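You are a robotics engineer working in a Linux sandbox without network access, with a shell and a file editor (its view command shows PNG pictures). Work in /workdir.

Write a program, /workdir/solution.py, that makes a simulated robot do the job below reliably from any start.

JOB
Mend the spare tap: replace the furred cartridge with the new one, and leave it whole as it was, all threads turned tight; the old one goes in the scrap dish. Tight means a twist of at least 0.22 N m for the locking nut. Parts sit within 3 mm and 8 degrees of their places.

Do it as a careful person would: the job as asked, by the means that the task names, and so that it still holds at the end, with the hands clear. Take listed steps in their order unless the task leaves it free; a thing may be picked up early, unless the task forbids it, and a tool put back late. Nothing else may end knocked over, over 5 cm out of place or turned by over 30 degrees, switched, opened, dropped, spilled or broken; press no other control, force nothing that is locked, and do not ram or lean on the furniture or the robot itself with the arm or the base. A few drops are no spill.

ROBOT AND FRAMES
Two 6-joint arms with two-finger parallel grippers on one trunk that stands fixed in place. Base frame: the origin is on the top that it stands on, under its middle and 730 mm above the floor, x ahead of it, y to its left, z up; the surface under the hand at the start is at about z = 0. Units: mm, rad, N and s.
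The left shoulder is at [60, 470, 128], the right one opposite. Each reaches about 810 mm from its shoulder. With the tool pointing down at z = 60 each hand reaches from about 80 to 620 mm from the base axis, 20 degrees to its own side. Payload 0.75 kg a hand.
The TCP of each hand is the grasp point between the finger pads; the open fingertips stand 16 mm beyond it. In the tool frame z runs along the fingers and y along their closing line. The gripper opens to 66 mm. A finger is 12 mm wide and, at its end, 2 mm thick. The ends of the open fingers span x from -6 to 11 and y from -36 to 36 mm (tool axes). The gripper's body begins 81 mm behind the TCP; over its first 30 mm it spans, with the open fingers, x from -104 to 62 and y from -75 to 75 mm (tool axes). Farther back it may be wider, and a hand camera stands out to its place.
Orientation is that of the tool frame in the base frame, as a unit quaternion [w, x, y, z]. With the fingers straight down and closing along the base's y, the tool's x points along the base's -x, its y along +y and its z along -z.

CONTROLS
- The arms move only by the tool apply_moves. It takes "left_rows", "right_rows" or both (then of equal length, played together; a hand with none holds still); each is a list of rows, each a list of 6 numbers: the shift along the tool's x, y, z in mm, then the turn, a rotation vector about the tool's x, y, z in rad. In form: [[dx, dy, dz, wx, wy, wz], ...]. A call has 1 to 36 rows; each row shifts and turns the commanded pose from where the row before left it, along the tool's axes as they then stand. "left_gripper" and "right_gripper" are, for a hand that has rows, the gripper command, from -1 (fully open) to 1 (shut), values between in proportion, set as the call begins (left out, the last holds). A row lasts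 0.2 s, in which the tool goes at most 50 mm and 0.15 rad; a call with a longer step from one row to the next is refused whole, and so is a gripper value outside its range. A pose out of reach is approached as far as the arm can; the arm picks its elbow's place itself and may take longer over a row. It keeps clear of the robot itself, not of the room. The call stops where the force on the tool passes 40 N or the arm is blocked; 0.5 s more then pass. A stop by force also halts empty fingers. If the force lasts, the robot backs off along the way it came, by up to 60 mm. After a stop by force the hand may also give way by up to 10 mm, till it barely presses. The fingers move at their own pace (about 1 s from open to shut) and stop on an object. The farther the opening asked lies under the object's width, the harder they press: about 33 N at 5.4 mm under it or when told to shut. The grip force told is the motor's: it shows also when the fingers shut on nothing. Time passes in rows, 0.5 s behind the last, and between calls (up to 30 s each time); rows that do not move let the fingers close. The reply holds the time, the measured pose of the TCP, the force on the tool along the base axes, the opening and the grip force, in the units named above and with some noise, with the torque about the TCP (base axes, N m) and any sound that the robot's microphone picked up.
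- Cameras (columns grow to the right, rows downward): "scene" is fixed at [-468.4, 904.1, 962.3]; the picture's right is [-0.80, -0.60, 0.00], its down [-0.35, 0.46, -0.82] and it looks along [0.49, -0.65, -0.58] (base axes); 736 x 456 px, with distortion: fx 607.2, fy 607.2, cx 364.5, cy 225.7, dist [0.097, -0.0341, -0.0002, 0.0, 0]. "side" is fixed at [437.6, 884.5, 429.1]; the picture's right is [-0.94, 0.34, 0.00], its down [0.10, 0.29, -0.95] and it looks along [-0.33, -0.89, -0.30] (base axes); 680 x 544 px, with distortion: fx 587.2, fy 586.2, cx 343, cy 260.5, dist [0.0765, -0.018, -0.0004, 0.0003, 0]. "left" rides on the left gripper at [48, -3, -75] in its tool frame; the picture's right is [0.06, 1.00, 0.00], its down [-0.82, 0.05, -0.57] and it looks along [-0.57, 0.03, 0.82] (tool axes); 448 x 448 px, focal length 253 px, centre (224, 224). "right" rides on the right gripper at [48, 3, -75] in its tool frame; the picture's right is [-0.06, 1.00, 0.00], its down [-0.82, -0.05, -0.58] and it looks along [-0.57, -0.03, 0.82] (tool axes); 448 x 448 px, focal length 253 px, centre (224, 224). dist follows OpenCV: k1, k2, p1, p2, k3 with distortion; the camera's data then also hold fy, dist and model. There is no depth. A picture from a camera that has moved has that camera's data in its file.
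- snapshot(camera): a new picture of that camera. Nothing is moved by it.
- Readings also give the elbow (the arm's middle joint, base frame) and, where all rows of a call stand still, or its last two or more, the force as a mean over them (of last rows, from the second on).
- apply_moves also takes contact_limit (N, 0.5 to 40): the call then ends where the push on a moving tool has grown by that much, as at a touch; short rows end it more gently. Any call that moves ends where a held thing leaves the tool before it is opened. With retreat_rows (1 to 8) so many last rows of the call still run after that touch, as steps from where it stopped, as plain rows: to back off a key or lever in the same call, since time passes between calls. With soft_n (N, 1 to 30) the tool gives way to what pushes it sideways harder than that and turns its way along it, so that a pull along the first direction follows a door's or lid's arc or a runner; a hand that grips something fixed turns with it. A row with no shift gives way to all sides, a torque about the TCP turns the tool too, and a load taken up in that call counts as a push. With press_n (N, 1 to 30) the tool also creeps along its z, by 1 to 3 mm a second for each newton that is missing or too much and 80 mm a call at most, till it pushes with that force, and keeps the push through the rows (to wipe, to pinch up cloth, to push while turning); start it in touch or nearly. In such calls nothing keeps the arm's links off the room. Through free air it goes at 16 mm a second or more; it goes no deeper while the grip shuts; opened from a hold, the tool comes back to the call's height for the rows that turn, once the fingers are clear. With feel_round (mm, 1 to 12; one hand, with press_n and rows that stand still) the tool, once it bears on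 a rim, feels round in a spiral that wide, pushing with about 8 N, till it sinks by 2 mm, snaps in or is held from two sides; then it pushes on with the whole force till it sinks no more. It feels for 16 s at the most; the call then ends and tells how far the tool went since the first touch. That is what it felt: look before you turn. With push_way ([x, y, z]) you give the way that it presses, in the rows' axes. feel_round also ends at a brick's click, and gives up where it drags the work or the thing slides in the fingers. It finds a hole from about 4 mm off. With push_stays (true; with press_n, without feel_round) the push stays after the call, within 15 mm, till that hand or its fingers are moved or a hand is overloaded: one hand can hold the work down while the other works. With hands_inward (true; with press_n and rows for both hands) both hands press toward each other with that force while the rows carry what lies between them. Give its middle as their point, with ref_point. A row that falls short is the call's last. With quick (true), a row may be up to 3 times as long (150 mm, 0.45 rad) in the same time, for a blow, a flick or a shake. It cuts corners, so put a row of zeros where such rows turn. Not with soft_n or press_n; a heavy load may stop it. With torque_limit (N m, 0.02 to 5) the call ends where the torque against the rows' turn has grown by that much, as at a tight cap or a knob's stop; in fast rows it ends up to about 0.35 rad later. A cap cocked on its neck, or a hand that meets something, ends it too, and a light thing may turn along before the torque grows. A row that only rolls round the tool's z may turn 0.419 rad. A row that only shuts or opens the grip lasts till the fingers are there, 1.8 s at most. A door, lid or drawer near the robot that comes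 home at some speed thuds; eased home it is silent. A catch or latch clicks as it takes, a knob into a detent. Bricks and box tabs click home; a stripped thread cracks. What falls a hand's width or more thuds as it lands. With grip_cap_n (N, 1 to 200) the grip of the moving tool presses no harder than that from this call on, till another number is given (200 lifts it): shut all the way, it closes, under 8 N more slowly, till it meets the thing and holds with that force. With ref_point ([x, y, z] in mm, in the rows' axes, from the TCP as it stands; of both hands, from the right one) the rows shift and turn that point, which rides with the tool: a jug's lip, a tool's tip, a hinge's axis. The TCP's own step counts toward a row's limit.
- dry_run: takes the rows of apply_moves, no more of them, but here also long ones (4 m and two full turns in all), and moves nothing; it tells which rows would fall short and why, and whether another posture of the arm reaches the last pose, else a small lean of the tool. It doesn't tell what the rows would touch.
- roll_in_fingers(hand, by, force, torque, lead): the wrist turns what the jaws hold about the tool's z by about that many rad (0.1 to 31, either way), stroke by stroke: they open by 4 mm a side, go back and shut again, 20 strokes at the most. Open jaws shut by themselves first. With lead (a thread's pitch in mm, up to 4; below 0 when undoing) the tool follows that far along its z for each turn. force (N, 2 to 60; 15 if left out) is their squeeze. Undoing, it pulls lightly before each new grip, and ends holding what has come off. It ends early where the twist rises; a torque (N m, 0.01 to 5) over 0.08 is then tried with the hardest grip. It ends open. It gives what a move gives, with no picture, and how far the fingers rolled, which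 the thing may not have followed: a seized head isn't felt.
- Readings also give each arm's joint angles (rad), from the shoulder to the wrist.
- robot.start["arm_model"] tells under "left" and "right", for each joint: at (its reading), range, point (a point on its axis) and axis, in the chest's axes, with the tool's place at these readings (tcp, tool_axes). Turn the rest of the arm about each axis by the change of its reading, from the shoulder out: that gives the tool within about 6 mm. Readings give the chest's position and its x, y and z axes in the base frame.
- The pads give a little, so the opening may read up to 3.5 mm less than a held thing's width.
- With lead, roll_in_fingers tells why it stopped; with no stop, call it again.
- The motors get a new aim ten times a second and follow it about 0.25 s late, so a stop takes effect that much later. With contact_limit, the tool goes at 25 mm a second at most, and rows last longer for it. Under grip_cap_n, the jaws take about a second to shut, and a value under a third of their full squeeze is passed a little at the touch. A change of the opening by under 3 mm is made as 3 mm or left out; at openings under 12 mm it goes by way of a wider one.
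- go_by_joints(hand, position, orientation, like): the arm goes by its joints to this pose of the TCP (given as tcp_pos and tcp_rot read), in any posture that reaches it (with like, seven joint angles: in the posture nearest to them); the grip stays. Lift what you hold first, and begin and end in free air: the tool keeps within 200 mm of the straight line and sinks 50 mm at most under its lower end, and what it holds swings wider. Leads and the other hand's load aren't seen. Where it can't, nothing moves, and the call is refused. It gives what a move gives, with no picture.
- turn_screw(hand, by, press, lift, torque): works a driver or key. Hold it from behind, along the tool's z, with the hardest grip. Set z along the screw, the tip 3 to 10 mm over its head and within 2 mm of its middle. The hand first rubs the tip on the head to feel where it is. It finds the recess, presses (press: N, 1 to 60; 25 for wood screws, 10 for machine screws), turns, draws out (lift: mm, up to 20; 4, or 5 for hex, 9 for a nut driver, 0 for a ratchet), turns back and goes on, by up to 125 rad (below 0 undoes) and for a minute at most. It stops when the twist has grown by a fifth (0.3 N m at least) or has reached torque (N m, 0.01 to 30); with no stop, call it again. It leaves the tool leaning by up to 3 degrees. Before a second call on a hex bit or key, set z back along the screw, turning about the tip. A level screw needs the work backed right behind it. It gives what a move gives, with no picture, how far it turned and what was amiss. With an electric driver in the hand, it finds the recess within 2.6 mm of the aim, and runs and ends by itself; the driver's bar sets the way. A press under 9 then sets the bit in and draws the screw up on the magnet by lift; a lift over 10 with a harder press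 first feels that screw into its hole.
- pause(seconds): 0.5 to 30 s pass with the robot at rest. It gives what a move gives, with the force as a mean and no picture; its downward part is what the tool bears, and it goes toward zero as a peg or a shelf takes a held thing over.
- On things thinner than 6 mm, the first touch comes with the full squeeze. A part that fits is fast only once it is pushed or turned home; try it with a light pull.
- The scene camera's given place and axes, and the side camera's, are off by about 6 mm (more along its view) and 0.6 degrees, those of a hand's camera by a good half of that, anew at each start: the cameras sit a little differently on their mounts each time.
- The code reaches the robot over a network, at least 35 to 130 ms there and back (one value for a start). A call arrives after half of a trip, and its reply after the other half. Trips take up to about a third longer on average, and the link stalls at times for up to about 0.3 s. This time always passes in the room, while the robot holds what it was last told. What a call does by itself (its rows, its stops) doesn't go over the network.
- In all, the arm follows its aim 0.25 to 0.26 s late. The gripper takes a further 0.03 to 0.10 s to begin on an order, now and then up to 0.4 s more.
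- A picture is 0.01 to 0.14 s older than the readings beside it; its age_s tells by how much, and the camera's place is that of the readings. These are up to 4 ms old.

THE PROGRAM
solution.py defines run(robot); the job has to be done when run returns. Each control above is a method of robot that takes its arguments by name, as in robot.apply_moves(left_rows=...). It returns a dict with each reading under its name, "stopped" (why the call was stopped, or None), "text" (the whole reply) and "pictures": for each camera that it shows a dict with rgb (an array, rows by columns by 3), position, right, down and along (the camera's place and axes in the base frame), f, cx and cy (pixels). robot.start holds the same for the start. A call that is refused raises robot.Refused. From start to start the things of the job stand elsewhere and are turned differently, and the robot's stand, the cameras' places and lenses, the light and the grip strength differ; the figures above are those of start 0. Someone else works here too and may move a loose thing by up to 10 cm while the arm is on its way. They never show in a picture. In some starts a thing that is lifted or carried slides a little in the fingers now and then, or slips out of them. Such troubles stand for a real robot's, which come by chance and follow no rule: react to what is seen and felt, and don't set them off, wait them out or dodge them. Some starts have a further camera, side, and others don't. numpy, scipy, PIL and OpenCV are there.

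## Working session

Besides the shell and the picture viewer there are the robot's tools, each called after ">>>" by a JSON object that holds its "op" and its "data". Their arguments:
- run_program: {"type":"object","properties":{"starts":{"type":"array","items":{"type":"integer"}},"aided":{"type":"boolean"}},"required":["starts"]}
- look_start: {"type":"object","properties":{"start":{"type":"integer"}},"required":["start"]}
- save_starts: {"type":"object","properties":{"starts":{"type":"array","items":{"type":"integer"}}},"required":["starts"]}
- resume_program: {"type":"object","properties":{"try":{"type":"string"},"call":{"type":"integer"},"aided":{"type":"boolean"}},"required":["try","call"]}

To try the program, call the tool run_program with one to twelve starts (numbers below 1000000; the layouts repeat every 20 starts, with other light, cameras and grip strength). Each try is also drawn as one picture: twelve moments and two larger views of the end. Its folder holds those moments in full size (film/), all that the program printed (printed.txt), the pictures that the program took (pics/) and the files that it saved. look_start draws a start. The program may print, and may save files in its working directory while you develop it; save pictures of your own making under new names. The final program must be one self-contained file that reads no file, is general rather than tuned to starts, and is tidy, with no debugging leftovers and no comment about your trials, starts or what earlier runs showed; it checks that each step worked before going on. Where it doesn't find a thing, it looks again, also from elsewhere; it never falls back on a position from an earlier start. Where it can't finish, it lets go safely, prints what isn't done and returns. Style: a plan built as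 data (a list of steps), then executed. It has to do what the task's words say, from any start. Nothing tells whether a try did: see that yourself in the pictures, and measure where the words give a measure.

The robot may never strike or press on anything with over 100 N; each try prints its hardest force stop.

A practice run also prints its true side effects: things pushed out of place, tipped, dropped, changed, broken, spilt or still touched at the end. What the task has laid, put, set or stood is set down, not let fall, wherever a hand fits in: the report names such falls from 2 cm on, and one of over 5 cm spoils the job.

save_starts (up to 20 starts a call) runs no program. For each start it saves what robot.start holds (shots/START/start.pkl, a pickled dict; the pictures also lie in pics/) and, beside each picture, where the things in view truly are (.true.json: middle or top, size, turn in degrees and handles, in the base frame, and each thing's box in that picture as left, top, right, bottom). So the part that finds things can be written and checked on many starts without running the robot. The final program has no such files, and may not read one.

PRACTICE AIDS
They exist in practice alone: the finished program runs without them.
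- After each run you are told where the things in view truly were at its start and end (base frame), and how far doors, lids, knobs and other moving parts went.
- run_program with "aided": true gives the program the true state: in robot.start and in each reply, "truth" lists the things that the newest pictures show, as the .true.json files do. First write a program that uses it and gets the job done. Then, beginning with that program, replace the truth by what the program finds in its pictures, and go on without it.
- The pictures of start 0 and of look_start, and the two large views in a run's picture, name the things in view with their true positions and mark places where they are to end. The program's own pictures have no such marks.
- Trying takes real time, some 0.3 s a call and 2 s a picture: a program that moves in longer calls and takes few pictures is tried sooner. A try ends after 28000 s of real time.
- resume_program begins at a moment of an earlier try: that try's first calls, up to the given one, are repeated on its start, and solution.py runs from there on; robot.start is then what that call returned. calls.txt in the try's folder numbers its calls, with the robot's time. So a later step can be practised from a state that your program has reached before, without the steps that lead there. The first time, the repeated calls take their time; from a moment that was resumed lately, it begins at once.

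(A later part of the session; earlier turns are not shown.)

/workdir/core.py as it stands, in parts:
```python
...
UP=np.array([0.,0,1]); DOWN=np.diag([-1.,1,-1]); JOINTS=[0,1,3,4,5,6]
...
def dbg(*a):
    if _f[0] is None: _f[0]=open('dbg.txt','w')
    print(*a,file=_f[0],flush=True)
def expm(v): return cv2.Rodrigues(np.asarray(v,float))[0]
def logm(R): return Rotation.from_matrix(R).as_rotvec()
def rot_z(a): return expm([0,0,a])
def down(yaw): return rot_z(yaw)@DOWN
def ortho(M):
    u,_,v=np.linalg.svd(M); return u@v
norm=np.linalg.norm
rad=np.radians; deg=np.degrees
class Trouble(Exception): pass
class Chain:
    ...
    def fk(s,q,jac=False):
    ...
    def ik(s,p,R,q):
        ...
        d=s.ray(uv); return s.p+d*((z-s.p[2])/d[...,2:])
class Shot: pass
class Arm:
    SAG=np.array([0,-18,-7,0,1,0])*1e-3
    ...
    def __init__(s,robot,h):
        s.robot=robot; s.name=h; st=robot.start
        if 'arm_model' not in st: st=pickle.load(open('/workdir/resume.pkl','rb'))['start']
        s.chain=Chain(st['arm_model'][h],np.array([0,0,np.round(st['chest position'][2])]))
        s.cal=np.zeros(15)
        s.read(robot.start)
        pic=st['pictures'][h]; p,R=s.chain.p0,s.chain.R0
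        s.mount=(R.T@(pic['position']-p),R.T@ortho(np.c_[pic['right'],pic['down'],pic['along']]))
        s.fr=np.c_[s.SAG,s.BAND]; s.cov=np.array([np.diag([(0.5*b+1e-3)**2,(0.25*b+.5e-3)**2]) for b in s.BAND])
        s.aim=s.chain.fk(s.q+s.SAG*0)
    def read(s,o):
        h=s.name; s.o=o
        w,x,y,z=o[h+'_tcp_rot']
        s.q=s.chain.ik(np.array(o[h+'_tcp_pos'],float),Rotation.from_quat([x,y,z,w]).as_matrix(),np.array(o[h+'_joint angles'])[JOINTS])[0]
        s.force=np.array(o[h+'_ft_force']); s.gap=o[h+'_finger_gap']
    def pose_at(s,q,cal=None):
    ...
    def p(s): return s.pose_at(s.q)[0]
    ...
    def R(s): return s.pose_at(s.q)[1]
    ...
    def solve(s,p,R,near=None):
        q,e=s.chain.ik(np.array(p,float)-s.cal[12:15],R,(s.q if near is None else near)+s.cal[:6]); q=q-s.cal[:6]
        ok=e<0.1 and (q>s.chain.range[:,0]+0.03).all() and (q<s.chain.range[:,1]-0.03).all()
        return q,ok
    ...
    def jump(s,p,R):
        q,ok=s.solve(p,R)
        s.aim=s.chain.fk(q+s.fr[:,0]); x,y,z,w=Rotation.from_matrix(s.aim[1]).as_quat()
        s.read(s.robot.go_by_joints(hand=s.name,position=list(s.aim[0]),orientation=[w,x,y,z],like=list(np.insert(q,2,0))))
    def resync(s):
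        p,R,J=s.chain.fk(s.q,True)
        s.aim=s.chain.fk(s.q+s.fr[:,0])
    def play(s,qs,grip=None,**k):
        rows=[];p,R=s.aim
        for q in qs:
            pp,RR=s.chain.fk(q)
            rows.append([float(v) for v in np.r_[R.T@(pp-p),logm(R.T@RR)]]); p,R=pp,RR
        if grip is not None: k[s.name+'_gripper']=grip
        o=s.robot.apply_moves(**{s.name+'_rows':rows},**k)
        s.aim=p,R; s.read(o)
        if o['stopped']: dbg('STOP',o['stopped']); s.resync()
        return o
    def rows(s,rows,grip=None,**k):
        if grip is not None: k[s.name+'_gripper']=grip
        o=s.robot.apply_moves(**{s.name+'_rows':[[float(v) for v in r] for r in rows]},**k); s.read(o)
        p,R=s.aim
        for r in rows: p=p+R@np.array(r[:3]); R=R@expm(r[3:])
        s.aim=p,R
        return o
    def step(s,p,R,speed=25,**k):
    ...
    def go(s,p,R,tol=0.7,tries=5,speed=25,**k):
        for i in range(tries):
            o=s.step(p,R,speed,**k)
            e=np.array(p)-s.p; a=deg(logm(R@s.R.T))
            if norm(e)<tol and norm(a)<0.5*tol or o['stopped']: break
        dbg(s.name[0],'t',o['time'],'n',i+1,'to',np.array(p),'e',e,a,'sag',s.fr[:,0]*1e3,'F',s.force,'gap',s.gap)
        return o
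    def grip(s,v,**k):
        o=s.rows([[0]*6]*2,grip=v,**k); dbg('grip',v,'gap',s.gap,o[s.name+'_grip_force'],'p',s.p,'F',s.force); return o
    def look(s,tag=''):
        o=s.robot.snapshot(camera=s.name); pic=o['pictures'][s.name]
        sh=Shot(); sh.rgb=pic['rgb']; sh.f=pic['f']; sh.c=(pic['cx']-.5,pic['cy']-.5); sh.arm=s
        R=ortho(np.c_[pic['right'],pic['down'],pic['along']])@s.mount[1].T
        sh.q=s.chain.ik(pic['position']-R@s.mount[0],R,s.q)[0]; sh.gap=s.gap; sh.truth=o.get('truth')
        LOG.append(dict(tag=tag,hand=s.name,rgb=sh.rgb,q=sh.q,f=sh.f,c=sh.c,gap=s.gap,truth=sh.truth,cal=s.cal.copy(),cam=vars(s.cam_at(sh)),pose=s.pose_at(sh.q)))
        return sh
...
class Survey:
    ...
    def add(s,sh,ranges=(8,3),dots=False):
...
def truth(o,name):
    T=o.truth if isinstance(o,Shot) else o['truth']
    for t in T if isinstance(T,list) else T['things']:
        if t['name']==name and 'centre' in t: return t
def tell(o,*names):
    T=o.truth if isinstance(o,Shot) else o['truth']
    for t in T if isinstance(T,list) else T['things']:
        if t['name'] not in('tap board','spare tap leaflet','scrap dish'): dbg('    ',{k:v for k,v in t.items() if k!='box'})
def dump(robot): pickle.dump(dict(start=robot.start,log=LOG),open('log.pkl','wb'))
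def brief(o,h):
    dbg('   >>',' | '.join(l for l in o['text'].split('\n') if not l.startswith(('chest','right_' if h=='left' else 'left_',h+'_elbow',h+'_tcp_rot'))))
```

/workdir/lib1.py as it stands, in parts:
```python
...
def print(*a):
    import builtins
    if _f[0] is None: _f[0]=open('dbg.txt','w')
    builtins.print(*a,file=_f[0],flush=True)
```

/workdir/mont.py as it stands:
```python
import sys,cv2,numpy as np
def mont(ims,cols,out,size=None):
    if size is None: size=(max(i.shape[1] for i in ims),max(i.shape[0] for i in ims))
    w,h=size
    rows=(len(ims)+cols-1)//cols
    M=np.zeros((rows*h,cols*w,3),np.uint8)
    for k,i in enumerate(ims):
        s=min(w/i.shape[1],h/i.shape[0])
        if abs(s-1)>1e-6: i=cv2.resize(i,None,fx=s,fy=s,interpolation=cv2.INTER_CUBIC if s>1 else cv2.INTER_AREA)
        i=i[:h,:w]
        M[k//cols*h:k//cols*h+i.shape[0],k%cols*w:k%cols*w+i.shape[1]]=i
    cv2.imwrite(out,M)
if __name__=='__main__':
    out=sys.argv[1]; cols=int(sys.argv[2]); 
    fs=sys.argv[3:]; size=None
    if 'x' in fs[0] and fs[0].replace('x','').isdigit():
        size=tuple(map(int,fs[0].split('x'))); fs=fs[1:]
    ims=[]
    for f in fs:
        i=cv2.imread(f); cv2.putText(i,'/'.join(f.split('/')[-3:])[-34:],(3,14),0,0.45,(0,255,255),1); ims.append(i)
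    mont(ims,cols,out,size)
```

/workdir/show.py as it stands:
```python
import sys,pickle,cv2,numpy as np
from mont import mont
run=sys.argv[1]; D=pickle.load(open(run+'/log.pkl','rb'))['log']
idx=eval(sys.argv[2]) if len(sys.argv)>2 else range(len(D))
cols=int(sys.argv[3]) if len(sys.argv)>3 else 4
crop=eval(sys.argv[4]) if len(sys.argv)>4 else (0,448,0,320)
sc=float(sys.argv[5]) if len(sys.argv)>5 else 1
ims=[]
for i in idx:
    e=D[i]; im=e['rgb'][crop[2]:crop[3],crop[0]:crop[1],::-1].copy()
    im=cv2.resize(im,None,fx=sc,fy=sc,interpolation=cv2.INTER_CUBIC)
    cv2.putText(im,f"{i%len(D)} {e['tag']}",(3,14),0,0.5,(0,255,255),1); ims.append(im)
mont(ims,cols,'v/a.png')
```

```bash
cd /workdir; cat > an5.py <<'E'
from core import *
np.set_printoptions(precision=2,suppress=True,linewidth=200)
m=np.array([47.95,-2.8,-74.72]); mr=expm([-.48996,-.46196,1.45941])
for run in('005_start0','005_start1'):
  D=pickle.load(open(f'runs/{run}/log.pkl','rb')); ch=Chain(D['start']['arm_model']['left'],np.array([0,0,128])); A=[]
  for e in D['log']:
    r=e['read'];pic=e['pic']; w,x,y,z=r['left_tcp_rot']; R=Rotation.from_quat([x,y,z,w]).as_matrix(); p=np.array(r['left_tcp_pos']); qr=np.array(r['left_joint angles'])[JOINTS]
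    Rc=ortho(np.c_[pic['right'],pic['down'],pic['along']])@mr.T; pc=pic['position']-Rc@m
    A.append(np.r_[pc-p,1e3*logm(Rc@R.T),(ch.ik(pc,Rc,qr)[0]-ch.ik(p,R,qr)[0])*1e3,(ch.ik(pc,Rc,qr)[0]-qr)*1e3])
  A=np.array(A); print(A.mean(0)); print(A.std(0))
E
python3 an5.py
```

```text
[ 0.42 -0.68  0.03 -0.06 -2.04  0.08  0.31  2.53 -3.74 -2.01  0.69  0.16  0.3   2.38 -3.73 -2.04  0.39  0.54]
[0.16 0.13 0.21 0.8  0.67 0.75 0.42 0.79 1.69 0.68 1.7  1.   0.65 0.58 1.1  0.61 0.85 0.68]
[ 0.32  0.51 -0.   -0.05  0.92 -0.07 -1.49 -1.2   1.91  0.84 -0.35 -1.36 -1.83 -1.29  2.08  0.58 -0.58 -1.03]
[0.13 0.16 0.16 0.87 0.64 0.61 0.52 1.26 2.09 0.63 1.59 0.81 0.68 0.88 1.07 0.65 0.87 0.74]
```

```bash
cd /workdir; python3 - <<'E'
s=open('core.py').read()
s=s.replace("""        if 'arm_model' not in st: st=pickle.load(open('/workdir/resume.pkl','rb'))['start']
""","")
s=s.replace("""        s.cal=np.zeros(15)
        s.read(robot.start)
        pic=st['pictures'][h]; p,R=s.chain.p0,s.chain.R0
        s.mount=(R.T@(pic['position']-p),R.T@ortho(np.c_[pic['right'],pic['down'],pic['along']]))
""","""        s.cal=np.zeros(15); s.offsets=[]; s.offset=np.zeros(6)
        s.read(robot.start)
        s.mount=np.array(MOUNTS[h][:3]),expm(MOUNTS[h][3:])
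""")
s=s.replace("class Shot: pass","class Shot: pass\nMOUNTS={'left':[48.0,-2.8,-74.7,-.48996,-.46196,1.45941],'right':[48.0,2.8,-74.7,-.4688,-.49822,1.57424]}")
s=s.replace("""        s.q=s.chain.ik(np.array(o[h+'_tcp_pos'],float),Rotation.from_quat([x,y,z,w]).as_matrix(),np.array(o[h+'_joint angles'])[JOINTS])[0]
""","""        q=np.array(o[h+'_joint angles'])[JOINTS]; p,R,J=s.chain.fk(q,True)
        wt=np.repeat([1/.15,1/.8e-3],3); J=J*wt[:,None]
        e=np.r_[o[h+'_tcp_pos']-p,logm(Rotation.from_quat([x,y,z,w]).as_matrix()@R.T)]*wt
        s.q=q+np.linalg.solve(J.T@J+np.eye(6)/.7e-3**2,J.T@e)+s.offset
""")
s=s.replace("sh.gap=s.gap; sh.truth=o.get('truth')","""sh.gap=s.gap; sh.truth=o.get('truth')
        s.offsets.append(sh.q-s.q+s.offset); new=np.median(s.offsets,0); s.q=s.q+new-s.offset; s.fr[:,0]-=new-s.offset; s.offset=new""")
s=s.replace("def dump(robot):","""def save(name,robot,**k):
    arms=[v for v in k.values() if isinstance(v,Arm)]
    for a in arms: a.robot=None
    pickle.dump(k,open(name+'.ck','wb')); dbg('CHECKPOINT',name,robot._n)
    for a in arms: a.robot=robot
def load(path,robot):
    k=pickle.load(open('/workdir/runs/'+path+'.ck','rb'))
    for a in k.values():
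        if isinstance(a,Arm): a.robot=robot
    return k
def dump(robot):""")
s=s.replace("""dbg('    ',{k:v for k,v in t.items() if k!='box'})""","""dbg('    ',t['name'],t['centre'],'yaw',t['yaw'],'tilt',t['tilt'],t['foot_top_z']) if not names or any(n in t['name'] for n in names) else 0""")
s=s.replace("h+'_elbow',h+'_tcp_rot'","h+'_elbow',h+'_tcp_rot',h+'_joint',h+' joints'")
open('core.py','w').write(s)
E
cat > solution.py <<'E'
import sys; sys.path.insert(0,'/workdir')
from core import *
def run(robot):
  try:
    L=Arm(robot,'left');R=Arm(robot,'right')
    c=np.array(truth(robot.start,'dome cover')['centre']); c[2]=0
    R.jump([230,-350,300.],DOWN)
    L.jump(c+[0,40,280],DOWN)
    S=Survey([L,R],[c[0],c[1],0],[c[0]+50,c[1]+10,0])
    for i,(d,yaw,pit) in enumerate([((0,0,270),0,0),((0,0,270),70,0),((50,60,260),0,20),((-30,60,240),-45,-10),((0,0,270),-100,0),((0,0,220),-90,0)]):
        L.go(c+d,rot_z(rad(yaw))@expm([0,rad(pit),0])@DOWN,tol=3); S.add(L.look('cal'),(30,15,6,3) if i<2 else (10,3),dots=True)
    Rr=down(rad(-90))
    L.go(c+[0,0,181],Rr,speed=10); L.look('lever open')
    o=L.grip(1); tell(L.look('lever shut'),'lever')
    L.go(c+[0,0,230],Rr); P=c+[120,200,0]
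    L.go(P+[0,0,230],Rr,tol=3); L.go(P+[0,0,50],Rr,tol=3); L.go(P+[0,0,34],Rr,speed=5,tries=1)
    o=L.grip(-1)
    L.go(P+[0,0,230],Rr,tol=3)
    L.go(c+[0,0,200],down(0),tol=2)
    L.go(c+[0,0,153],down(0),speed=10); L.look('dome')
    o=L.grip(1); brief(o,'left')
    for z in (157,165,215):
        o=L.go(c+[0,0,z],down(0),speed=3,tries=1); brief(o,'left')
    tell(L.look('dome up'),'dome','nut')
    P=c+[20,230,0]
    L.go(P+[0,0,215],DOWN,tol=3); L.go(P+[0,0,65],DOWN,tol=3); L.look('dome held'); L.go(P+[0,0,48],DOWN,speed=5,tries=1)
    o=L.grip(-1)
    L.go(P+[0,0,110],DOWN,tol=3); tell(L.look('dome down'),'dome')
    L.go(P+[0,0,215],DOWN,tol=3)
    L.go(c+[0,0,200],down(0),tol=2); tell(L.look('nut'))
    Rr=down(rad(-160))
    L.go(c+[0,0,200],Rr,tol=2); L.look('nut')
    L.go(c+[0,0,146],Rr,speed=10); L.look('nut')
    save('nut',robot,L=L,R=R,S=S,c=c)
    o=L.grip(1); brief(o,'left')
    for i in range(8):
        o=L.rows([[0,0,0,0,0,-0.1]]*5); brief(o,'left'); dbg(L.p,deg(L.yaw))
        if i%2: tell(L.look('turn'),'nut','body')
  finally: dump(robot)
E
```

```text
(no output)
```

>>> {"op": "run_program", "data": {"starts": [0], "aided": true}}

```text
start 0: the program ran to its end; ended at 126 s after 74 calls; force stops 0; side effects: tap nut is still touched; picture: runs/007_start0/film.png
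truly, at the start (base frame, mm): new cartridge middle [201.0, -84.0, 46.0], turned -9.0 degrees; dome cover middle [145.0, 45.0, 140.0], turned -90.0 degrees; tap lever middle [145.0, 79.0, 173.0], turned -90.0 degrees; scrap dish top [110.0, -175.0, 19.0], turned -8.0 degrees; tap body middle [145.0, 71.0, 73.0], turned -90.0 degrees; tap board middle [195.0, 55.0, 8.0], turned -90.0 degrees; spare tap leaflet middle [462.0, 232.0, 133.0], turned -92.0 degrees; scrap dish middle [110.0, -175.0, 26.0], turned -8.0 degrees
truly, at the end (base frame, mm): new cartridge middle [201.0, -84.0, 46.0], turned -8.0 degrees; locking nut middle [145.0, 45.0, 138.0], turned 139.0 degrees; dome cover middle [165.0, 275.0, 36.0], turned -90.0 degrees; tap lever middle [267.0, 279.0, 27.0], turned -90.0 degrees; furred cartridge middle [144.0, 45.0, 142.0], turned -90.0 degrees; scrap dish top [110.0, -175.0, 19.0], turned -8.0 degrees; tap body middle [145.0, 71.0, 73.0], turned -90.0 degrees; tap board middle [195.0, 55.0, 8.0], turned -90.0 degrees; scrap dish middle [110.0, -175.0, 26.0], turned -8.0 degrees; spare tap leaflet middle [462.0, 232.0, 133.0], turned -92.0 degrees
```

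```bash
cd /workdir; sed -e 's/ sag \[[^]]*\]//; s/left_//g' runs/007_start0/dbg.txt | cut -c1-250 | tail -n +12; python3 show.py runs/007_start0 'range(7,15)' 4 '(100,350,0,270)' 1.8
```

```text
survey 206 med 0.28 [-0.2 -0.1 -0.  -0.1] dq [-0.9 -0.3  0.3  3.1 -0.2 -1.9] cam [-3.2  1.6  4.8] [ 0.  -0.3  0.1] sh [-3.   2.4 -0.5] tap [145.  45.   0.] [195.1  55.   -0. ]
l t 27.0 n 2 to [145.  45. 181.] e [ 0.5 -0.   0. ] [ 0.  -0.   0.1] F [-2.1  9.8 -4.8] gap 66.0
grip 1 gap 40.0 32.9 p [143.6  45.  180.4] F [0.1 0.8 0.1]
     tap lever [145.0, 78.0, 173.0] yaw -90.0 tilt 0 [161.0, 185.0]
l t 36.8 n 5 to [145.  45. 230.] e [-0.2  0.8 -1.1] [0.3 0.  0.1] F [ 0.4 -4.5  1.9] gap 40.0
l t 42.0 n 2 to [265. 245. 230.] e [0.  0.1 2. ] [-0.3 -0.3 -0.1] F [-1.2  0.3 -4.3] gap 40.1
l t 45.2 n 1 to [265. 245.  50.] e [-0.4 -0.1  1.7] [-0.2  0.1 -0.1] F [ 4.1 -5.2 -1.6] gap 40.1
l t 47.0 n 1 to [265. 245.  34.] e [ 0.4 -0.8  0.1] [-0.3  0.1 -0. ] F [-0.6 -0.8 -2.1] gap 40.1
grip -1 gap 66.0 0.0 p [264.7 245.7  34. ] F [ 0.1 -0.6 -2.3]
l t 51.7 n 1 to [265. 245. 230.] e [ 0.3 -1.3 -2. ] [0.5 0.2 0.3] F [-1.6  2.7 -2.2] gap 66.0
l t 58.0 n 2 to [145.  45. 200.] e [0.9 1.4 0.9] [ 0.2 -0.  -0.1] F [ 0.  -2.1  0.2] gap 66.0
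l t 66.4 n 5 to [145.  45. 153.] e [ 0.3 -0.2  0. ] [ 0.  0. -0.] F [-0.4  4.6 -3.6] gap 66.0
grip 1 gap 49.6 32.5 p [144.1  45.4 153.3] F [-0.7  8.6 -0.4]
   >> time: 68.2 | tcp_pos: [150.4, 43.5, 153.4] | ft_force: [-0.7, 8.6, -0.4] | mean force: [-0.13, 2.64, -0.71] | moment: [-0.29, 0.01, -0.05] | finger_gap: 49.6 | grip_force: 32.5 | heard: pop
l t 69.8 n 1 to [145.  45. 157.] e [ 0.9  0.3 -0.9] [ 0.1 -0.1 -0. ] F [ 0.9 -5.4  1.8] gap 49.6
   >> time: 69.8 | tcp_pos: [150.3, 42.8, 158.0] | ft_force: [0.9, -5.4, 1.8] | moment: [0.31, -0.03, 0.01] | finger_gap: 49.6 | grip_force: 32.7
l t 71.6 n 1 to [145.  45. 165.] e [ 0.2 -0.3  1.4] [ 0.  -0.2 -0.2] F [-0.4  0.4 -3.4] gap 49.6
   >> time: 71.6 | tcp_pos: [151.0, 43.4, 163.6] | ft_force: [-0.4, 0.4, -3.4] | moment: [-0.19, 0.08, 0.01] | finger_gap: 49.6 | grip_force: 32.9
l t 76.5 n 1 to [145.  45. 215.] e [ 0.8 -0.1  1.8] [-0.2 -0.1 -0.1] F [-0.7  9.1 -8.4] gap 49.6
   >> time: 76.5 | tcp_pos: [150.5, 43.3, 213.3] | ft_force: [-0.7, 9.1, -8.4] | moment: [-0.33, 0.02, -0.06] | finger_gap: 49.6 | grip_force: 32.7
     locking nut [145.0, 45.0, 137.0] yaw -90.0 tilt 0 [123.0, 150.0]
     dome cover [145.0, 45.0, 200.0] yaw -90.0 tilt 0 [179.0, 221.0]
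l t 83.1 n 3 to [165. 275. 215.] e [-0.2  0.2  0. ] [ 0.1  0.1 -0.1] F [ 1.8 -0.6  2.2] gap 49.6
l t 85.9 n 1 to [165. 275.  65.] e [ 0.7 -0.9  1.9] [-0.5 -0.2  0.1] F [ 0.1  2.4 -4. ] gap 49.6
l t 88.0 n 1 to [165. 275.  48.] e [-0.   0.1 -0.6] [ 0.1 -0.   0.1] F [-0.3  0.9 -0.7] gap 49.6
grip -1 gap 65.6 0.0 p [164.  274.3  48.6] F [ 2.6 -3.2 -1.7]
l t 91.9 n 1 to [165. 275. 110.] e [-0.1 -0.6 -2. ] [0.7 0.4 0. ] F [ 0.2  1.7 -1.3] gap 65.6
     dome cover [165.0, 275.0, 36.0] yaw -90.0 tilt 0 [15.0, 57.0]
l t 94.7 n 1 to [165. 275. 215.] e [0.1 1.8 0.4] [0.4 0.2 0.3] F [-1.2  3.7 -2.3] gap 65.6
l t 101.1 n 3 to [145.  45. 200.] e [ 0.2  0.1 -1.6] [-0.1 -0.  -0.1] F [-3.  12.8 -7.7] gap 65.6
     new cartridge [201.0, -84.0, 46.0] yaw -9.0 tilt 0 [15.0, 77.0]
     locking nut [145.0, 45.0, 137.0] yaw -90.0 tilt 0 [123.0, 150.0]
     dome cover [165.0, 275.0, 36.0] yaw -90.0 tilt 0 [15.0, 57.0]
     tap lever [267.0, 279.0, 27.0] yaw -90.0 tilt 0 [15.0, 39.0]
     furred cartridge [144.0, 45.0, 142.0] yaw -90.0 tilt 0 [111.0, 173.0]
     tap body [145.0, 71.0, 73.0] yaw -90.0 tilt 0 [15.0, 131.0]
l t 107.7 n 1 to [145.  45. 200.] e [-0.1  0.7 -0.1] [ 0.2  0.2 -0.2] F [ 0.4 -0.7  0.4] gap 65.6
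l t 110.7 n 1 to [145.  45. 146.] e [0.5 0.1 0.2] [-0.   0.1 -0.2] F [-0.2  5.5 -3.9] gap 65.6
CHECKPOINT nut 62
grip 1 gap 43.8 32.3 p [144.8  45.3 145.7] F [ 0.4 -0.5  0.7]
   >> time: 112.2 | tcp_pos: [150.9, 43.3, 146.0] | ft_force: [0.4, -0.5, 0.7] | mean force: [-0.27, 0.79, 0.31] | moment: [0.34, -0.08, 0.0] | finger_gap: 43.8 | grip_force: 32.3
   >> time: 113.8 | tcp_pos: [150.5, 43.6, 146.3] | ft_force: [-1.1, 6.0, -0.1] | moment: [-0.5, -0.38, -0.12] | finger_gap: 43.8 | grip_force: 33.0
[144.3  45.8 146. ] -131.77587388557134
   >> time: 115.7 | tcp_pos: [149.7, 43.8, 146.2] | ft_force: [-2.7, 6.4, -0.7] | moment: [-0.11, -0.15, -0.07] | finger_gap: 43.8 | grip_force: 32.9
[143.4  46.  145.8] -103.0301014898065
     locking nut [145.0, 45.0, 137.0] yaw -33.0 tilt 0 [123.0, 151.0]
     tap body [145.0, 71.0, 73.0] yaw -90.0 tilt 0 [15.0, 131.0]
   >> time: 117.4 | tcp_pos: [149.0, 44.1, 146.2] | ft_force: [-1.9, 1.2, 3.5] | moment: [0.35, -0.01, -0.05] | finger_gap: 43.8 | grip_force: 33.1
[142.7  46.  146. ] -74.46955700769097
   >> time: 119.0 | tcp_pos: [148.5, 43.7, 146.5] | ft_force: [-1.0, 0.9, 3.4] | moment: [0.28, 0.13, -0.06] | finger_gap: 43.8 | grip_force: 32.8
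[142.3  45.7 146.3] -46.02256287839004
     locking nut [145.0, 45.0, 137.0] yaw 24.0 tilt 0 [123.0, 151.0]
     tap body [145.0, 71.0, 73.0] yaw -90.0 tilt 0 [15.0, 131.0]
   >> time: 120.9 | tcp_pos: [148.2, 43.0, 146.7] | ft_force: [-2.9, 7.7, -0.5] | moment: [-0.25, 0.18, 0.01] | finger_gap: 43.8 | grip_force: 33.2
[142.   45.  146.5] -16.64409002057579
   >> time: 122.6 | tcp_pos: [148.0, 42.3, 146.7] | ft_force: [-2.0, 3.2, -0.7] | moment: [-0.07, 0.05, -0.05] | finger_gap: 43.8 | grip_force: 33.1
[141.8  44.3 146.5] 11.374186425576276
     locking nut [145.0, 45.0, 137.0] yaw 81.0 tilt 0 [124.0, 151.0]
     tap body [145.0, 71.0, 73.0] yaw -90.0 tilt 0 [15.0, 131.0]
   >> time: 124.3 | tcp_pos: [148.7, 41.8, 146.7] | ft_force: [-2.2, 5.5, -0.1] | moment: [-0.03, 0.02, -0.07] | finger_gap: 43.8 | grip_force: 32.4
[142.4  43.7 146.6] 39.973023508605785
   >> time: 126.2 | tcp_pos: [149.0, 41.4, 147.0] | ft_force: [-2.2, 2.8, 0.5] | moment: [-0.26, -0.15, -0.03] | finger_gap: 43.8 | grip_force: 32.8
[142.8  43.4 146.7] 69.05978907429683
     locking nut [145.0, 45.0, 138.0] yaw 139.0 tilt 0 [124.0, 151.0]
     tap body [145.0, 71.0, 73.0] yaw -90.0 tilt 0 [15.0, 131.0]
```

View /workdir/v/a.png

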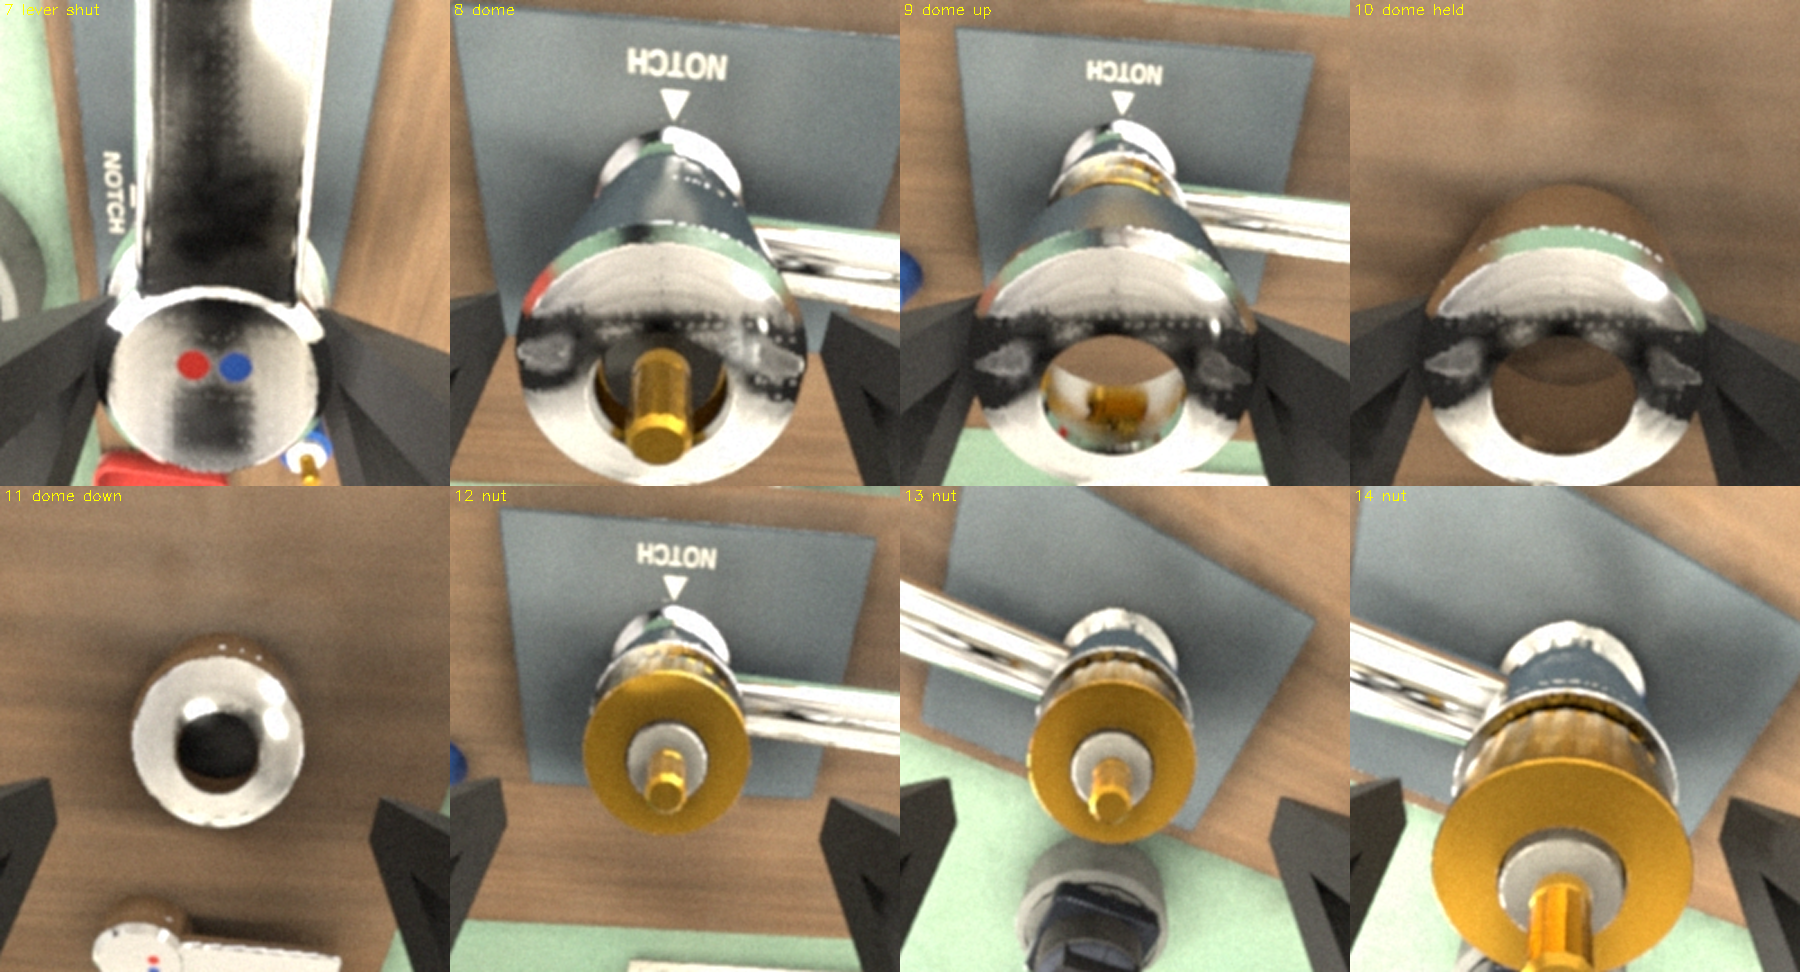

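```bash
cd /workdir; cat >> core.py <<'E'
def lean(a,p,R,way,near=None):
    q,ok=a.solve(p,R,near); q2,_=a.solve(p+way,R,q); d=(q2-q)/max(norm(way),1e-9)
    return q+a.fr[:,0]+np.clip(d/0.5e-3,-1,1)*a.fr[:,1]
def roll(a,p,y0,y1,way=np.zeros(3),rise=0,per=0.3,**k):
    n=int(np.ceil(abs(y1-y0)/per)); qs=[]; q=a.q
    for f in np.arange(0,n+1)/n:
        P=p+UP*rise*f; R=down(y0+f*(y1-y0)); q=a.solve(P,R,q)[0]; qs.append(lean(a,P,R,way,q))
    return a.play(qs,**k)
E
cat > solution.py <<'E'
import sys; sys.path.insert(0,'/workdir')
from core import *
def run(robot):
  try:
    K=load('007_start0/nut',robot); L,R,S,c=K['L'],K['R'],K['S'],K['c']; L.cal[12]+=1.5; L.cal[13]+=0.3
    a,b=rad(-235),rad(85)
    z=146
    for i in range(6):
        L.go(c+[0,0,z],down(a)); o=L.grip(1); z0=L.p[2]
        o=roll(L,c+[0,0,z0+2],a,b,UP,1.5); brief(o,'left'); dbg(L.p,deg(L.yaw),'rise',L.p[2]-z0); tell(L.look('turn'),'nut')
        if L.p[2]-z0>2.8:
            dbg('free?'); break
        z=L.p[2]; L.resync(); L.grip(-1); roll(L,c+[0,0,z],b,a)
    L.go(c+[0,0,z+10],down(b),speed=3,tries=1); tell(L.look('up'),'nut','furred')
    L.go(c+[0,0,205],down(b),speed=5,tries=1); tell(L.look('up'),'nut','furred')
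    L.go(c+[0,0,205],down(0),tol=2); L.look('up')
    P=c+[120,110,0]
    L.go(P+[0,0,205],DOWN,tol=3); L.go(P+[0,0,55],DOWN,tol=3); L.look('nut held'); L.go(P+[0,0,38],DOWN,speed=5,tries=1)
    o=L.grip(-1)
    L.go(P+[0,0,100],DOWN,tol=3); tell(L.look('nut down'),'nut')
    L.go(P+[0,0,200],DOWN,tol=3)
    L.go(c+[0,0,190],down(0),tol=2); tell(L.look('cart'))
    L.go(c+[-40,0,150],down(0),tol=2); L.look('cart'); robot.snapshot(camera='side')
    L.go(c+[0,0,152],down(0),speed=10); L.look('cart')
    save('cart',robot,L=L,R=R,S=S,c=c)
    o=L.grip(1); brief(o,'left')
    for z in (156,165,200):
        o=L.go(c+[0,0,z],down(0),speed=3,tries=1); brief(o,'left');  tell(L.look('pull'),'furred')
    P=c+[110,20,0]
    L.go(P+[0,0,200],DOWN,tol=3); L.go(P+[0,0,65],DOWN,tol=3); L.go(P+[0,0,56],DOWN,speed=5,tries=1)
    o=L.grip(-1)
    L.go(P+[0,0,110],DOWN,tol=3); tell(L.look('old down'),'furred')
    L.go(P+[0,0,200],DOWN,tol=3)
    L.go(c+[0,0,170],down(0),tol=2); L.look('neck')
    L.go(c+[20,0,150],down(0),tol=2); L.look('neck')
    L.go(c+[0,0,152],down(rad(-150)),tol=2); L.look('neck')
  finally: dump(robot)
E
```

```text
(no output)
```

>>> {"op": "resume_program", "data": {"try": "007_start0", "call": 62, "aided": true}}

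```text
start 0: the program crashed; ended at 128 s after 10 calls; force stops 0; side effects: none; picture: runs/008_start0/film.png
truly, at the start (base frame, mm): new cartridge middle [201.0, -84.0, 46.0], turned -9.0 degrees; dome cover middle [145.0, 45.0, 140.0], turned -90.0 degrees; tap lever middle [145.0, 79.0, 173.0], turned -90.0 degrees; scrap dish top [110.0, -175.0, 19.0], turned -8.0 degrees; tap body middle [145.0, 71.0, 73.0], turned -90.0 degrees; tap board middle [195.0, 55.0, 8.0], turned -90.0 degrees; spare tap leaflet middle [462.0, 232.0, 133.0], turned -92.0 degrees; scrap dish middle [110.0, -175.0, 26.0], turned -8.0 degrees
truly, at the end (base frame, mm): new cartridge middle [201.0, -84.0, 46.0], turned -9.0 degrees; locking nut middle [133.0, 61.0, 137.0], turned -110.0 degrees; dome cover middle [165.0, 275.0, 36.0], turned -90.0 degrees; tap lever middle [266.0, 279.0, 27.0], turned -90.0 degrees; furred cartridge middle [132.0, 61.0, 142.0], turned -99.0 degrees; scrap dish top [110.0, -175.0, 19.0], turned -8.0 degrees; tap body middle [137.0, 87.0, 73.0], turned -99.0 degrees; tap board middle [195.0, 55.0, 8.0], turned -90.0 degrees; scrap dish middle [110.0, -175.0, 26.0], turned -8.0 degrees; spare tap leaflet middle [462.0, 232.0, 133.0], turned -92.0 degrees
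Traceback (most recent call last):
  File "solution.py", line 13, in run
    z=L.p[2]; L.resync(); L.grip(-1); roll(L,c+[0,0,z],b,a)
                                      ~~~~^^^^^^^^^^^^^^^^^
  File "/workdir/core.py", line 270, in roll
    return a.play(qs,**k)
           ~~~~~~^^^^^^^^
  File "/workdir/core.py", line 104, in play
    o=s.robot.apply_moves(**{s.name+'_rows':rows},**k)
Refused: row 1 steps farther than a row can; nothing moved
```

```bash
cd /workdir; cat > d.sh <<'E'
#!/bin/bash
sed -e 's/ sag \[[^]]*\]//; s/left_//g; s/right_//g' runs/$1*/dbg.txt | cut -c1-${2:-250}
E
chmod +x d.sh; ./d.sh 008
```

```text
l t 122.8 n 5 to [145.  45. 146.] e [ 1.3  1.8 -1. ] [ 0.4 -0.1  0.1] F [  3.3 -24.8   6.5] gap 29.8
grip 1 gap 29.8 30.3 p [143.7  43.1 146.9] F [  3.9 -25.2   6.4]
STOP stopped in row 4 (left hand): the held thing left the tool; the commanded pose is now the measured one
   >> time: 125.6 | tcp_pos: [167.4, 53.1, 149.7] | ft_force: [-0.4, 1.5, -1.1] | moment: [-0.08, -0.04, 0.03] | finger_gap: 0.0 | grip_force: 23.2 | stopped in row 4 (left hand): the held thing left the tool; the commanded pose is now the measured o
[162.5  55.5 149. ] 169.0300394986252 rise 2.1415566412482008
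     locking nut [133.0, 61.0, 137.0] yaw -110.0 tilt 0 [123.0, 150.0]
grip -1 gap 66.0 0.1 p [162.4  55.4 149.1] F [ 0.   1.  -0.8]
```

```bash
cd /workdir; sed -i "s/dbg('CHECKPOINT',name,robot._n)/dbg('CHECKPOINT',name,robot._n-1)/" core.py
sed -i 's/DOTS=np.array(.*/DOTS=np.array([[-3.55,6,185],[3.55,6,185]])/' core.py
```

```text
(no output)
```

>>> {"op": "resume_program", "data": {"try": "007_start0", "call": 61, "aided": true}}

```text
start 0: the program ran to its end; ended at 231 s after 76 calls; force stops 8, the hardest at 51 N; side effects: tap body was pushed out of place; picture: runs/009_start0/film.png
truly, at the start (base frame, mm): new cartridge middle [201.0, -84.0, 46.0], turned -9.0 degrees; dome cover middle [145.0, 45.0, 140.0], turned -90.0 degrees; tap lever middle [145.0, 79.0, 173.0], turned -90.0 degrees; scrap dish top [110.0, -175.0, 19.0], turned -8.0 degrees; tap body middle [145.0, 71.0, 73.0], turned -90.0 degrees; tap board middle [195.0, 55.0, 8.0], turned -90.0 degrees; spare tap leaflet middle [462.0, 232.0, 133.0], turned -92.0 degrees; scrap dish middle [110.0, -175.0, 26.0], turned -8.0 degrees
truly, at the end (base frame, mm): new cartridge middle [201.0, -84.0, 46.0], turned -9.0 degrees; locking nut middle [215.0, 133.0, 139.0], turned 145.0 degrees; dome cover middle [166.0, 275.0, 36.0], turned -90.0 degrees; tap lever middle [267.0, 279.0, 27.0], turned -90.0 degrees; furred cartridge middle [214.0, 134.0, 142.0], turned -129.0 degrees; scrap dish top [110.0, -175.0, 19.0], turned -8.0 degrees; tap board middle [195.0, 55.0, 8.0], turned -90.0 degrees; tap body middle [232.0, 153.0, 73.0], turned -129.0 degrees; scrap dish middle [110.0, -175.0, 26.0], turned -8.0 degrees; spare tap leaflet middle [462.0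, 232.0, 133.0], turned -92.0 degrees
```

```bash
cd /workdir; ./d.sh 009 200 | grep -v "^grip -1"
```

```text
l t 120.2 n 5 to [145.  45. 146.] e [0.5 0.3 0. ] [ 0.  -0.  -0.1] F [-1.7  9.1 -4.9] gap 65.6
grip 1 gap 44.5 33.1 p [144.9  44.9 145.9] F [-1.6 12.6 -1. ]
   >> time: 126.8 | tcp_pos: [149.6, 42.5, 147.8] | ft_force: [-0.4, 1.7, -6.0] | moment: [-0.4, -0.21, -0.08] | finger_gap: 44.5 | grip_force: 32.9
[144.8  44.9 147.5] 84.24736006940326 rise 1.5706713585017837
     locking nut [145.0, 45.0, 138.0] yaw -131.0 tilt 0 [124.0, 152.0]
l t 140.3 n 5 to [145.   45.  147.4] e [ 0.6 -0.2 -0.5] [ 0.1 -0.2 -0.4] F [ 0.2 -0.1 -3.6] gap 66.0
grip 1 gap 44.4 32.3 p [144.9  45.2 148.1] F [ 1.9 -7.5 -0.1]
   >> time: 146.4 | tcp_pos: [149.6, 42.7, 152.2] | ft_force: [-1.2, 6.9, -21.4] | moment: [-0.34, -0.25, -0.1] | finger_gap: 44.4 | grip_force: 32.5
[144.9  44.9 151.8] 84.39157353619696 rise 3.7111267384189546
     locking nut [145.0, 45.0, 139.0] yaw -172.0 tilt 0 [126.0, 153.0]
free?
l t 148.1 n 1 to [145.   45.  157.4] e [ 0.1 -0.6  2.9] [-0.3  0.  -0.2] F [ -1.7  10.3 -20.2] gap 44.4
     locking nut [145.0, 45.0, 139.0] yaw -170.0 tilt 0 [126.0, 153.0]
     furred cartridge [144.0, 45.0, 142.0] yaw -90.0 tilt 0 [111.0, 173.0]
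STOP stopped in row 4 (left hand): the force on the tool passed its limit at 40 N (the readings are from after the stop); the commanded pose is now the measured one
l t 149.6 n 1 to [145.  45. 205.] e [ 4.6 -1.9 49.1] [-1.5 -0.4  0.3] F [-3.3 -8.  -1.5] gap 44.5
     locking nut [140.0, 46.0, 140.0] yaw -170.0 tilt 0 [126.0, 153.0]
     furred cartridge [139.0, 46.0, 142.0] yaw -94.0 tilt 0 [111.0, 173.0]
STOP stopped in row 6 (left hand): the force on the tool passed its limit at 40 N (the readings are from after the stop); the commanded pose is now the measured one
l t 151.4 n 1 to [145.  45. 205.] e [ 5.7 -6.1 47.6] [ -3.3   1.2 -60.7] F [-2.5 -0.1 -4.1] gap 44.4
STOP stopped in row 9 (left hand): the force on the tool passed its limit at 40 N (the readings are from after the stop); the commanded pose is now the measured one
l t 153.9 n 1 to [265. 155. 205.] e [40.  28.8 46.8] [ -5.7  -1.  -19.1] F [ 3.8 12.2 -1.7] gap 44.4
STOP stopped in row 4 (left hand): the force on the tool passed its limit at 49 N (the readings are from after the stop); the commanded pose is now the measured one
l t 155.2 n 1 to [265. 155.  55.] e [ 42.   21.1 -80.4] [-1.8 -1.7 -9.6] F [-3.5  8.7 -7.5] gap 43.9
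STOP stopped in row 7 (left hand): the force on the tool passed its limit at 48 N (the readings are from after the stop); the commanded pose is now the measured one
l t 157.2 n 1 to [265. 155.  38.] e [ 41.6  20.9 -97. ] [ 0.2 -1.4 -7.7] F [-3.1  5.7 -6.5] gap 43.8
STOP stopped in row 3 (left hand): the force on the tool passed its limit at 51 N (the readings are from after the stop); the commanded pose is now the measured one
l t 161.9 n 2 to [265. 155. 100.] e [ 16.3   6.2 -11.8] [ 1.2 -1.4 -1.5] F [-1.6  2.3  2.6] gap 65.9
     locking nut [216.0, 133.0, 139.0] yaw 121.0 tilt 0 [125.0, 153.0]
l t 166.0 n 2 to [265. 155. 200.] e [0.2 1.1 0.7] [-0.1 -0.1 -0.1] F [ 1.5 -6.   2.2] gap 65.8
l t 175.2 n 5 to [145.  45. 190.] e [ 0.  -0.4 -2.1] [ 0.3 -0.   0.2] F [-0.4  1.7 -2.8] gap 65.8
     new cartridge [201.0, -84.0, 46.0] yaw -9.0 tilt 0 [15.0, 77.0]
     locking nut [216.0, 133.0, 139.0] yaw 121.0 tilt 0 [125.0, 153.0]
     dome cover [166.0, 275.0, 36.0] yaw -90.0 tilt 0 [15.0, 57.0]
     tap lever [267.0, 279.0, 27.0] yaw -90.0 tilt 0 [15.0, 39.0]
     tap body [232.0, 153.0, 73.0] yaw -129.0 tilt 0 [15.0, 131.0]
l t 177.5 n 1 to [105.  45. 150.] e [-0.1 -0.8 -1. ] [-0.1  0.1  0. ] F [-0.1 -0.6 -0.3] gap 65.8
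l t 181.6 n 2 to [145.  45. 152.] e [-0.3 -0.3  0.3] [-0.2  0.1  0.2] F [ 1.4 -3.6 -0.1] gap 65.8
CHECKPOINT cart 46
grip 1 gap 0.0 25.8 p [145.6  45.  151.6] F [ 1.7 -4.2  0.4]
   >> time: 183.6 | tcp_pos: [150.4, 42.6, 151.9] | ft_force: [1.7, -4.2, 0.4] | mean force: [1.05, -4.84, 0.79] | moment: [0.04, 0.08, 0.01] | finger_gap: 0.0 | grip_force: 25.8 | stops so far: 6, th
l t 185.4 n 1 to [145.  45. 156.] e [ 0.2 -0.1  0.1] [ 0.2  0.1 -0. ] F [ 0.4 -2.4 -0.8] gap 0.0
   >> time: 185.4 | tcp_pos: [149.7, 42.8, 156.3] | ft_force: [0.4, -2.4, -0.8] | moment: [-0.22, -0.06, -0.06] | finger_gap: 0.0 | grip_force: 25.7 | stops so far: 6, the hardest at 51 N
     furred cartridge [215.0, 133.0, 142.0] yaw -129.0 tilt 0 [111.0, 173.0]
l t 187.5 n 1 to [145.  45. 165.] e [-0.3 -1.   0.6] [-0.   0.2  0. ] F [ 0.7 -2.9 -0.5] gap 0.0
   >> time: 187.5 | tcp_pos: [150.2, 43.7, 164.7] | ft_force: [0.7, -2.9, -0.5] | moment: [0.06, 0.08, 0.01] | finger_gap: 0.0 | grip_force: 25.1 | stops so far: 6, the hardest at 51 N
     furred cartridge [215.0, 133.0, 142.0] yaw -129.0 tilt 0 [111.0, 173.0]
l t 191.5 n 1 to [145.  45. 200.] e [-0.6  1.3 -1.6] [0.2 0.  0. ] F [ 0.1 -1.9 -0.1] gap 0.0
   >> time: 191.5 | tcp_pos: [150.5, 41.4, 201.9] | ft_force: [0.1, -1.9, -0.1] | moment: [-0.07, 0.04, -0.01] | finger_gap: 0.0 | grip_force: 25.6 | stops so far: 6, the hardest at 51 N
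     furred cartridge [215.0, 133.0, 142.0] yaw -129.0 tilt 0 [111.0, 173.0]
l t 195.6 n 2 to [255.  65. 200.] e [-0.1 -0.4  3. ] [-0.2 -0.2 -0. ] F [  4.5 -11.6   5.8] gap 0.0
STOP stopped in row 5 (left hand): the force on the tool passed its limit at 40 N (the readings are from after the stop); the commanded pose is now the measured one
l t 199.9 n 2 to [255.  65.  65.] e [  1.9   0.7 -16.3] [ 1.4  0.7 -0.2] F [-0.3  3.6 -2.7] gap 0.0
STOP stopped in row 7 (left hand): the force on the tool passed its limit at 44 N (the readings are from after the stop); the commanded pose is now the measured one
l t 201.9 n 1 to [255.  65.  56.] e [  1.9   1.4 -26.1] [ 2.   0.8 -0. ] F [-1.   1.7 -0.2] gap 0.0
l t 211.2 n 5 to [255.  65. 110.] e [-2.9  0.2 -1.4] [0.2 0.4 0.2] F [ 5.9 -5.8  2.8] gap 64.8
     furred cartridge [214.0, 134.0, 142.0] yaw -129.0 tilt 0 [111.0, 173.0]
l t 216.8 n 3 to [255.  65. 200.] e [-0.2  0.4  0.7] [-0.1 -0.2 -0.2] F [ 1.4 -4.7  1.1] gap 65.8
l t 220.8 n 2 to [145.  45. 170.] e [ 0.3 -0.1 -1.8] [-0.1  0.3 -0. ] F [-1.  -3.9 -0.9] gap 65.8
l t 224.4 n 2 to [165.  45. 150.] e [ 0.4 -0.5 -0. ] [-0.   0.1  0. ] F [ 0.8 -1.  -0.4] gap 65.8
l t 230.5 n 1 to [145.  45. 152.] e [-0.3 -0.4  0.2] [-0.2  0.3  0.1] F [ 0.2  4.1 -2.5] gap 65.8
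```

```bash
cd /workdir; python3 - <<'E'
s=open('core.py').read()
s=s.replace("""        p,R,J=s.chain.fk(s.q,True)
        s.aim=s.chain.fk(s.q+s.fr[:,0])
""","""        s.aim=s.chain.fk(s.q-s.offset)
""")
s=s.replace("if o['stopped']: dbg('STOP',o['stopped']); s.resync()","""if o['stopped']:
            dbg('STOP',o['stopped']); s.resync()
            if not any(w in k for w in('contact_limit','torque_limit')): raise Trouble(o['stopped'])""")
open('core.py','w').write(s)
s=open('solution.py').read()
a=s.index("    for i in range(6):"); b=s.index("    L.go(c+[0,0,z+10]")
s=s[:a]+"""    L.go(c+[0,0,z],down(a),tries=2); L.learn=False
    for i in range(7):
        o=L.grip(1); z0=L.p[2]
        o=roll(L,c+[0,0,z0],a,b,0*UP,1.4); brief(o,'left'); z1=L.p[2]
        o=L.play([lean(L,c+[0,0,z1+6],down(b),UP)]*3); brief(o,'left')
        dbg(L.p,deg(L.yaw),'rise',z1-z0,L.p[2]-z1); tell(L.look('turn'),'nut')
        if L.p[2]-z1>3.5:
            dbg('free?'); break
        z+=1.35; L.play([lean(L,c+[0,0,z],down(b),0*UP)]*2); L.grip(-1); roll(L,c+[0,0,z],b,a); L.step(c+[0,0,z],down(a))
    L.learn=True
"""+s[b:]
s=s.replace("z+10","z+15")
open('solution.py','w').write(s)
E
```

```text
(no output)
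```

>>> {"op": "resume_program", "data": {"try": "007_start0", "call": 61, "aided": true}}

```text
start 0: the program ran to its end; ended at 246 s after 76 calls; force stops 0; side effects: none; picture: runs/010_start0/film.png
truly, at the start (base frame, mm): new cartridge middle [201.0, -84.0, 46.0], turned -9.0 degrees; dome cover middle [145.0, 45.0, 140.0], turned -90.0 degrees; tap lever middle [145.0, 79.0, 173.0], turned -90.0 degrees; scrap dish top [110.0, -175.0, 19.0], turned -8.0 degrees; tap body middle [145.0, 71.0, 73.0], turned -90.0 degrees; tap board middle [195.0, 55.0, 8.0], turned -90.0 degrees; spare tap leaflet middle [462.0, 232.0, 133.0], turned -92.0 degrees; scrap dish middle [110.0, -175.0, 26.0], turned -8.0 degrees
truly, at the end (base frame, mm): new cartridge middle [201.0, -84.0, 46.0], turned -8.0 degrees; locking nut middle [266.0, 155.0, 29.0], turned 26.0 degrees; dome cover middle [165.0, 275.0, 36.0], turned -90.0 degrees; tap lever middle [267.0, 279.0, 27.0], turned -90.0 degrees; furred cartridge middle [254.0, 65.0, 46.0], turned -90.0 degrees; scrap dish top [110.0, -175.0, 19.0], turned -8.0 degrees; tap body middle [145.0, 71.0, 73.0], turned -90.0 degrees; tap board middle [195.0, 55.0, 8.0], turned -90.0 degrees; scrap dish middle [110.0, -175.0, 26.0], turned -8.0 degrees; spare tap leaflet middle [462.0, 232.0, 133.0], turned -92.0 degrees
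```

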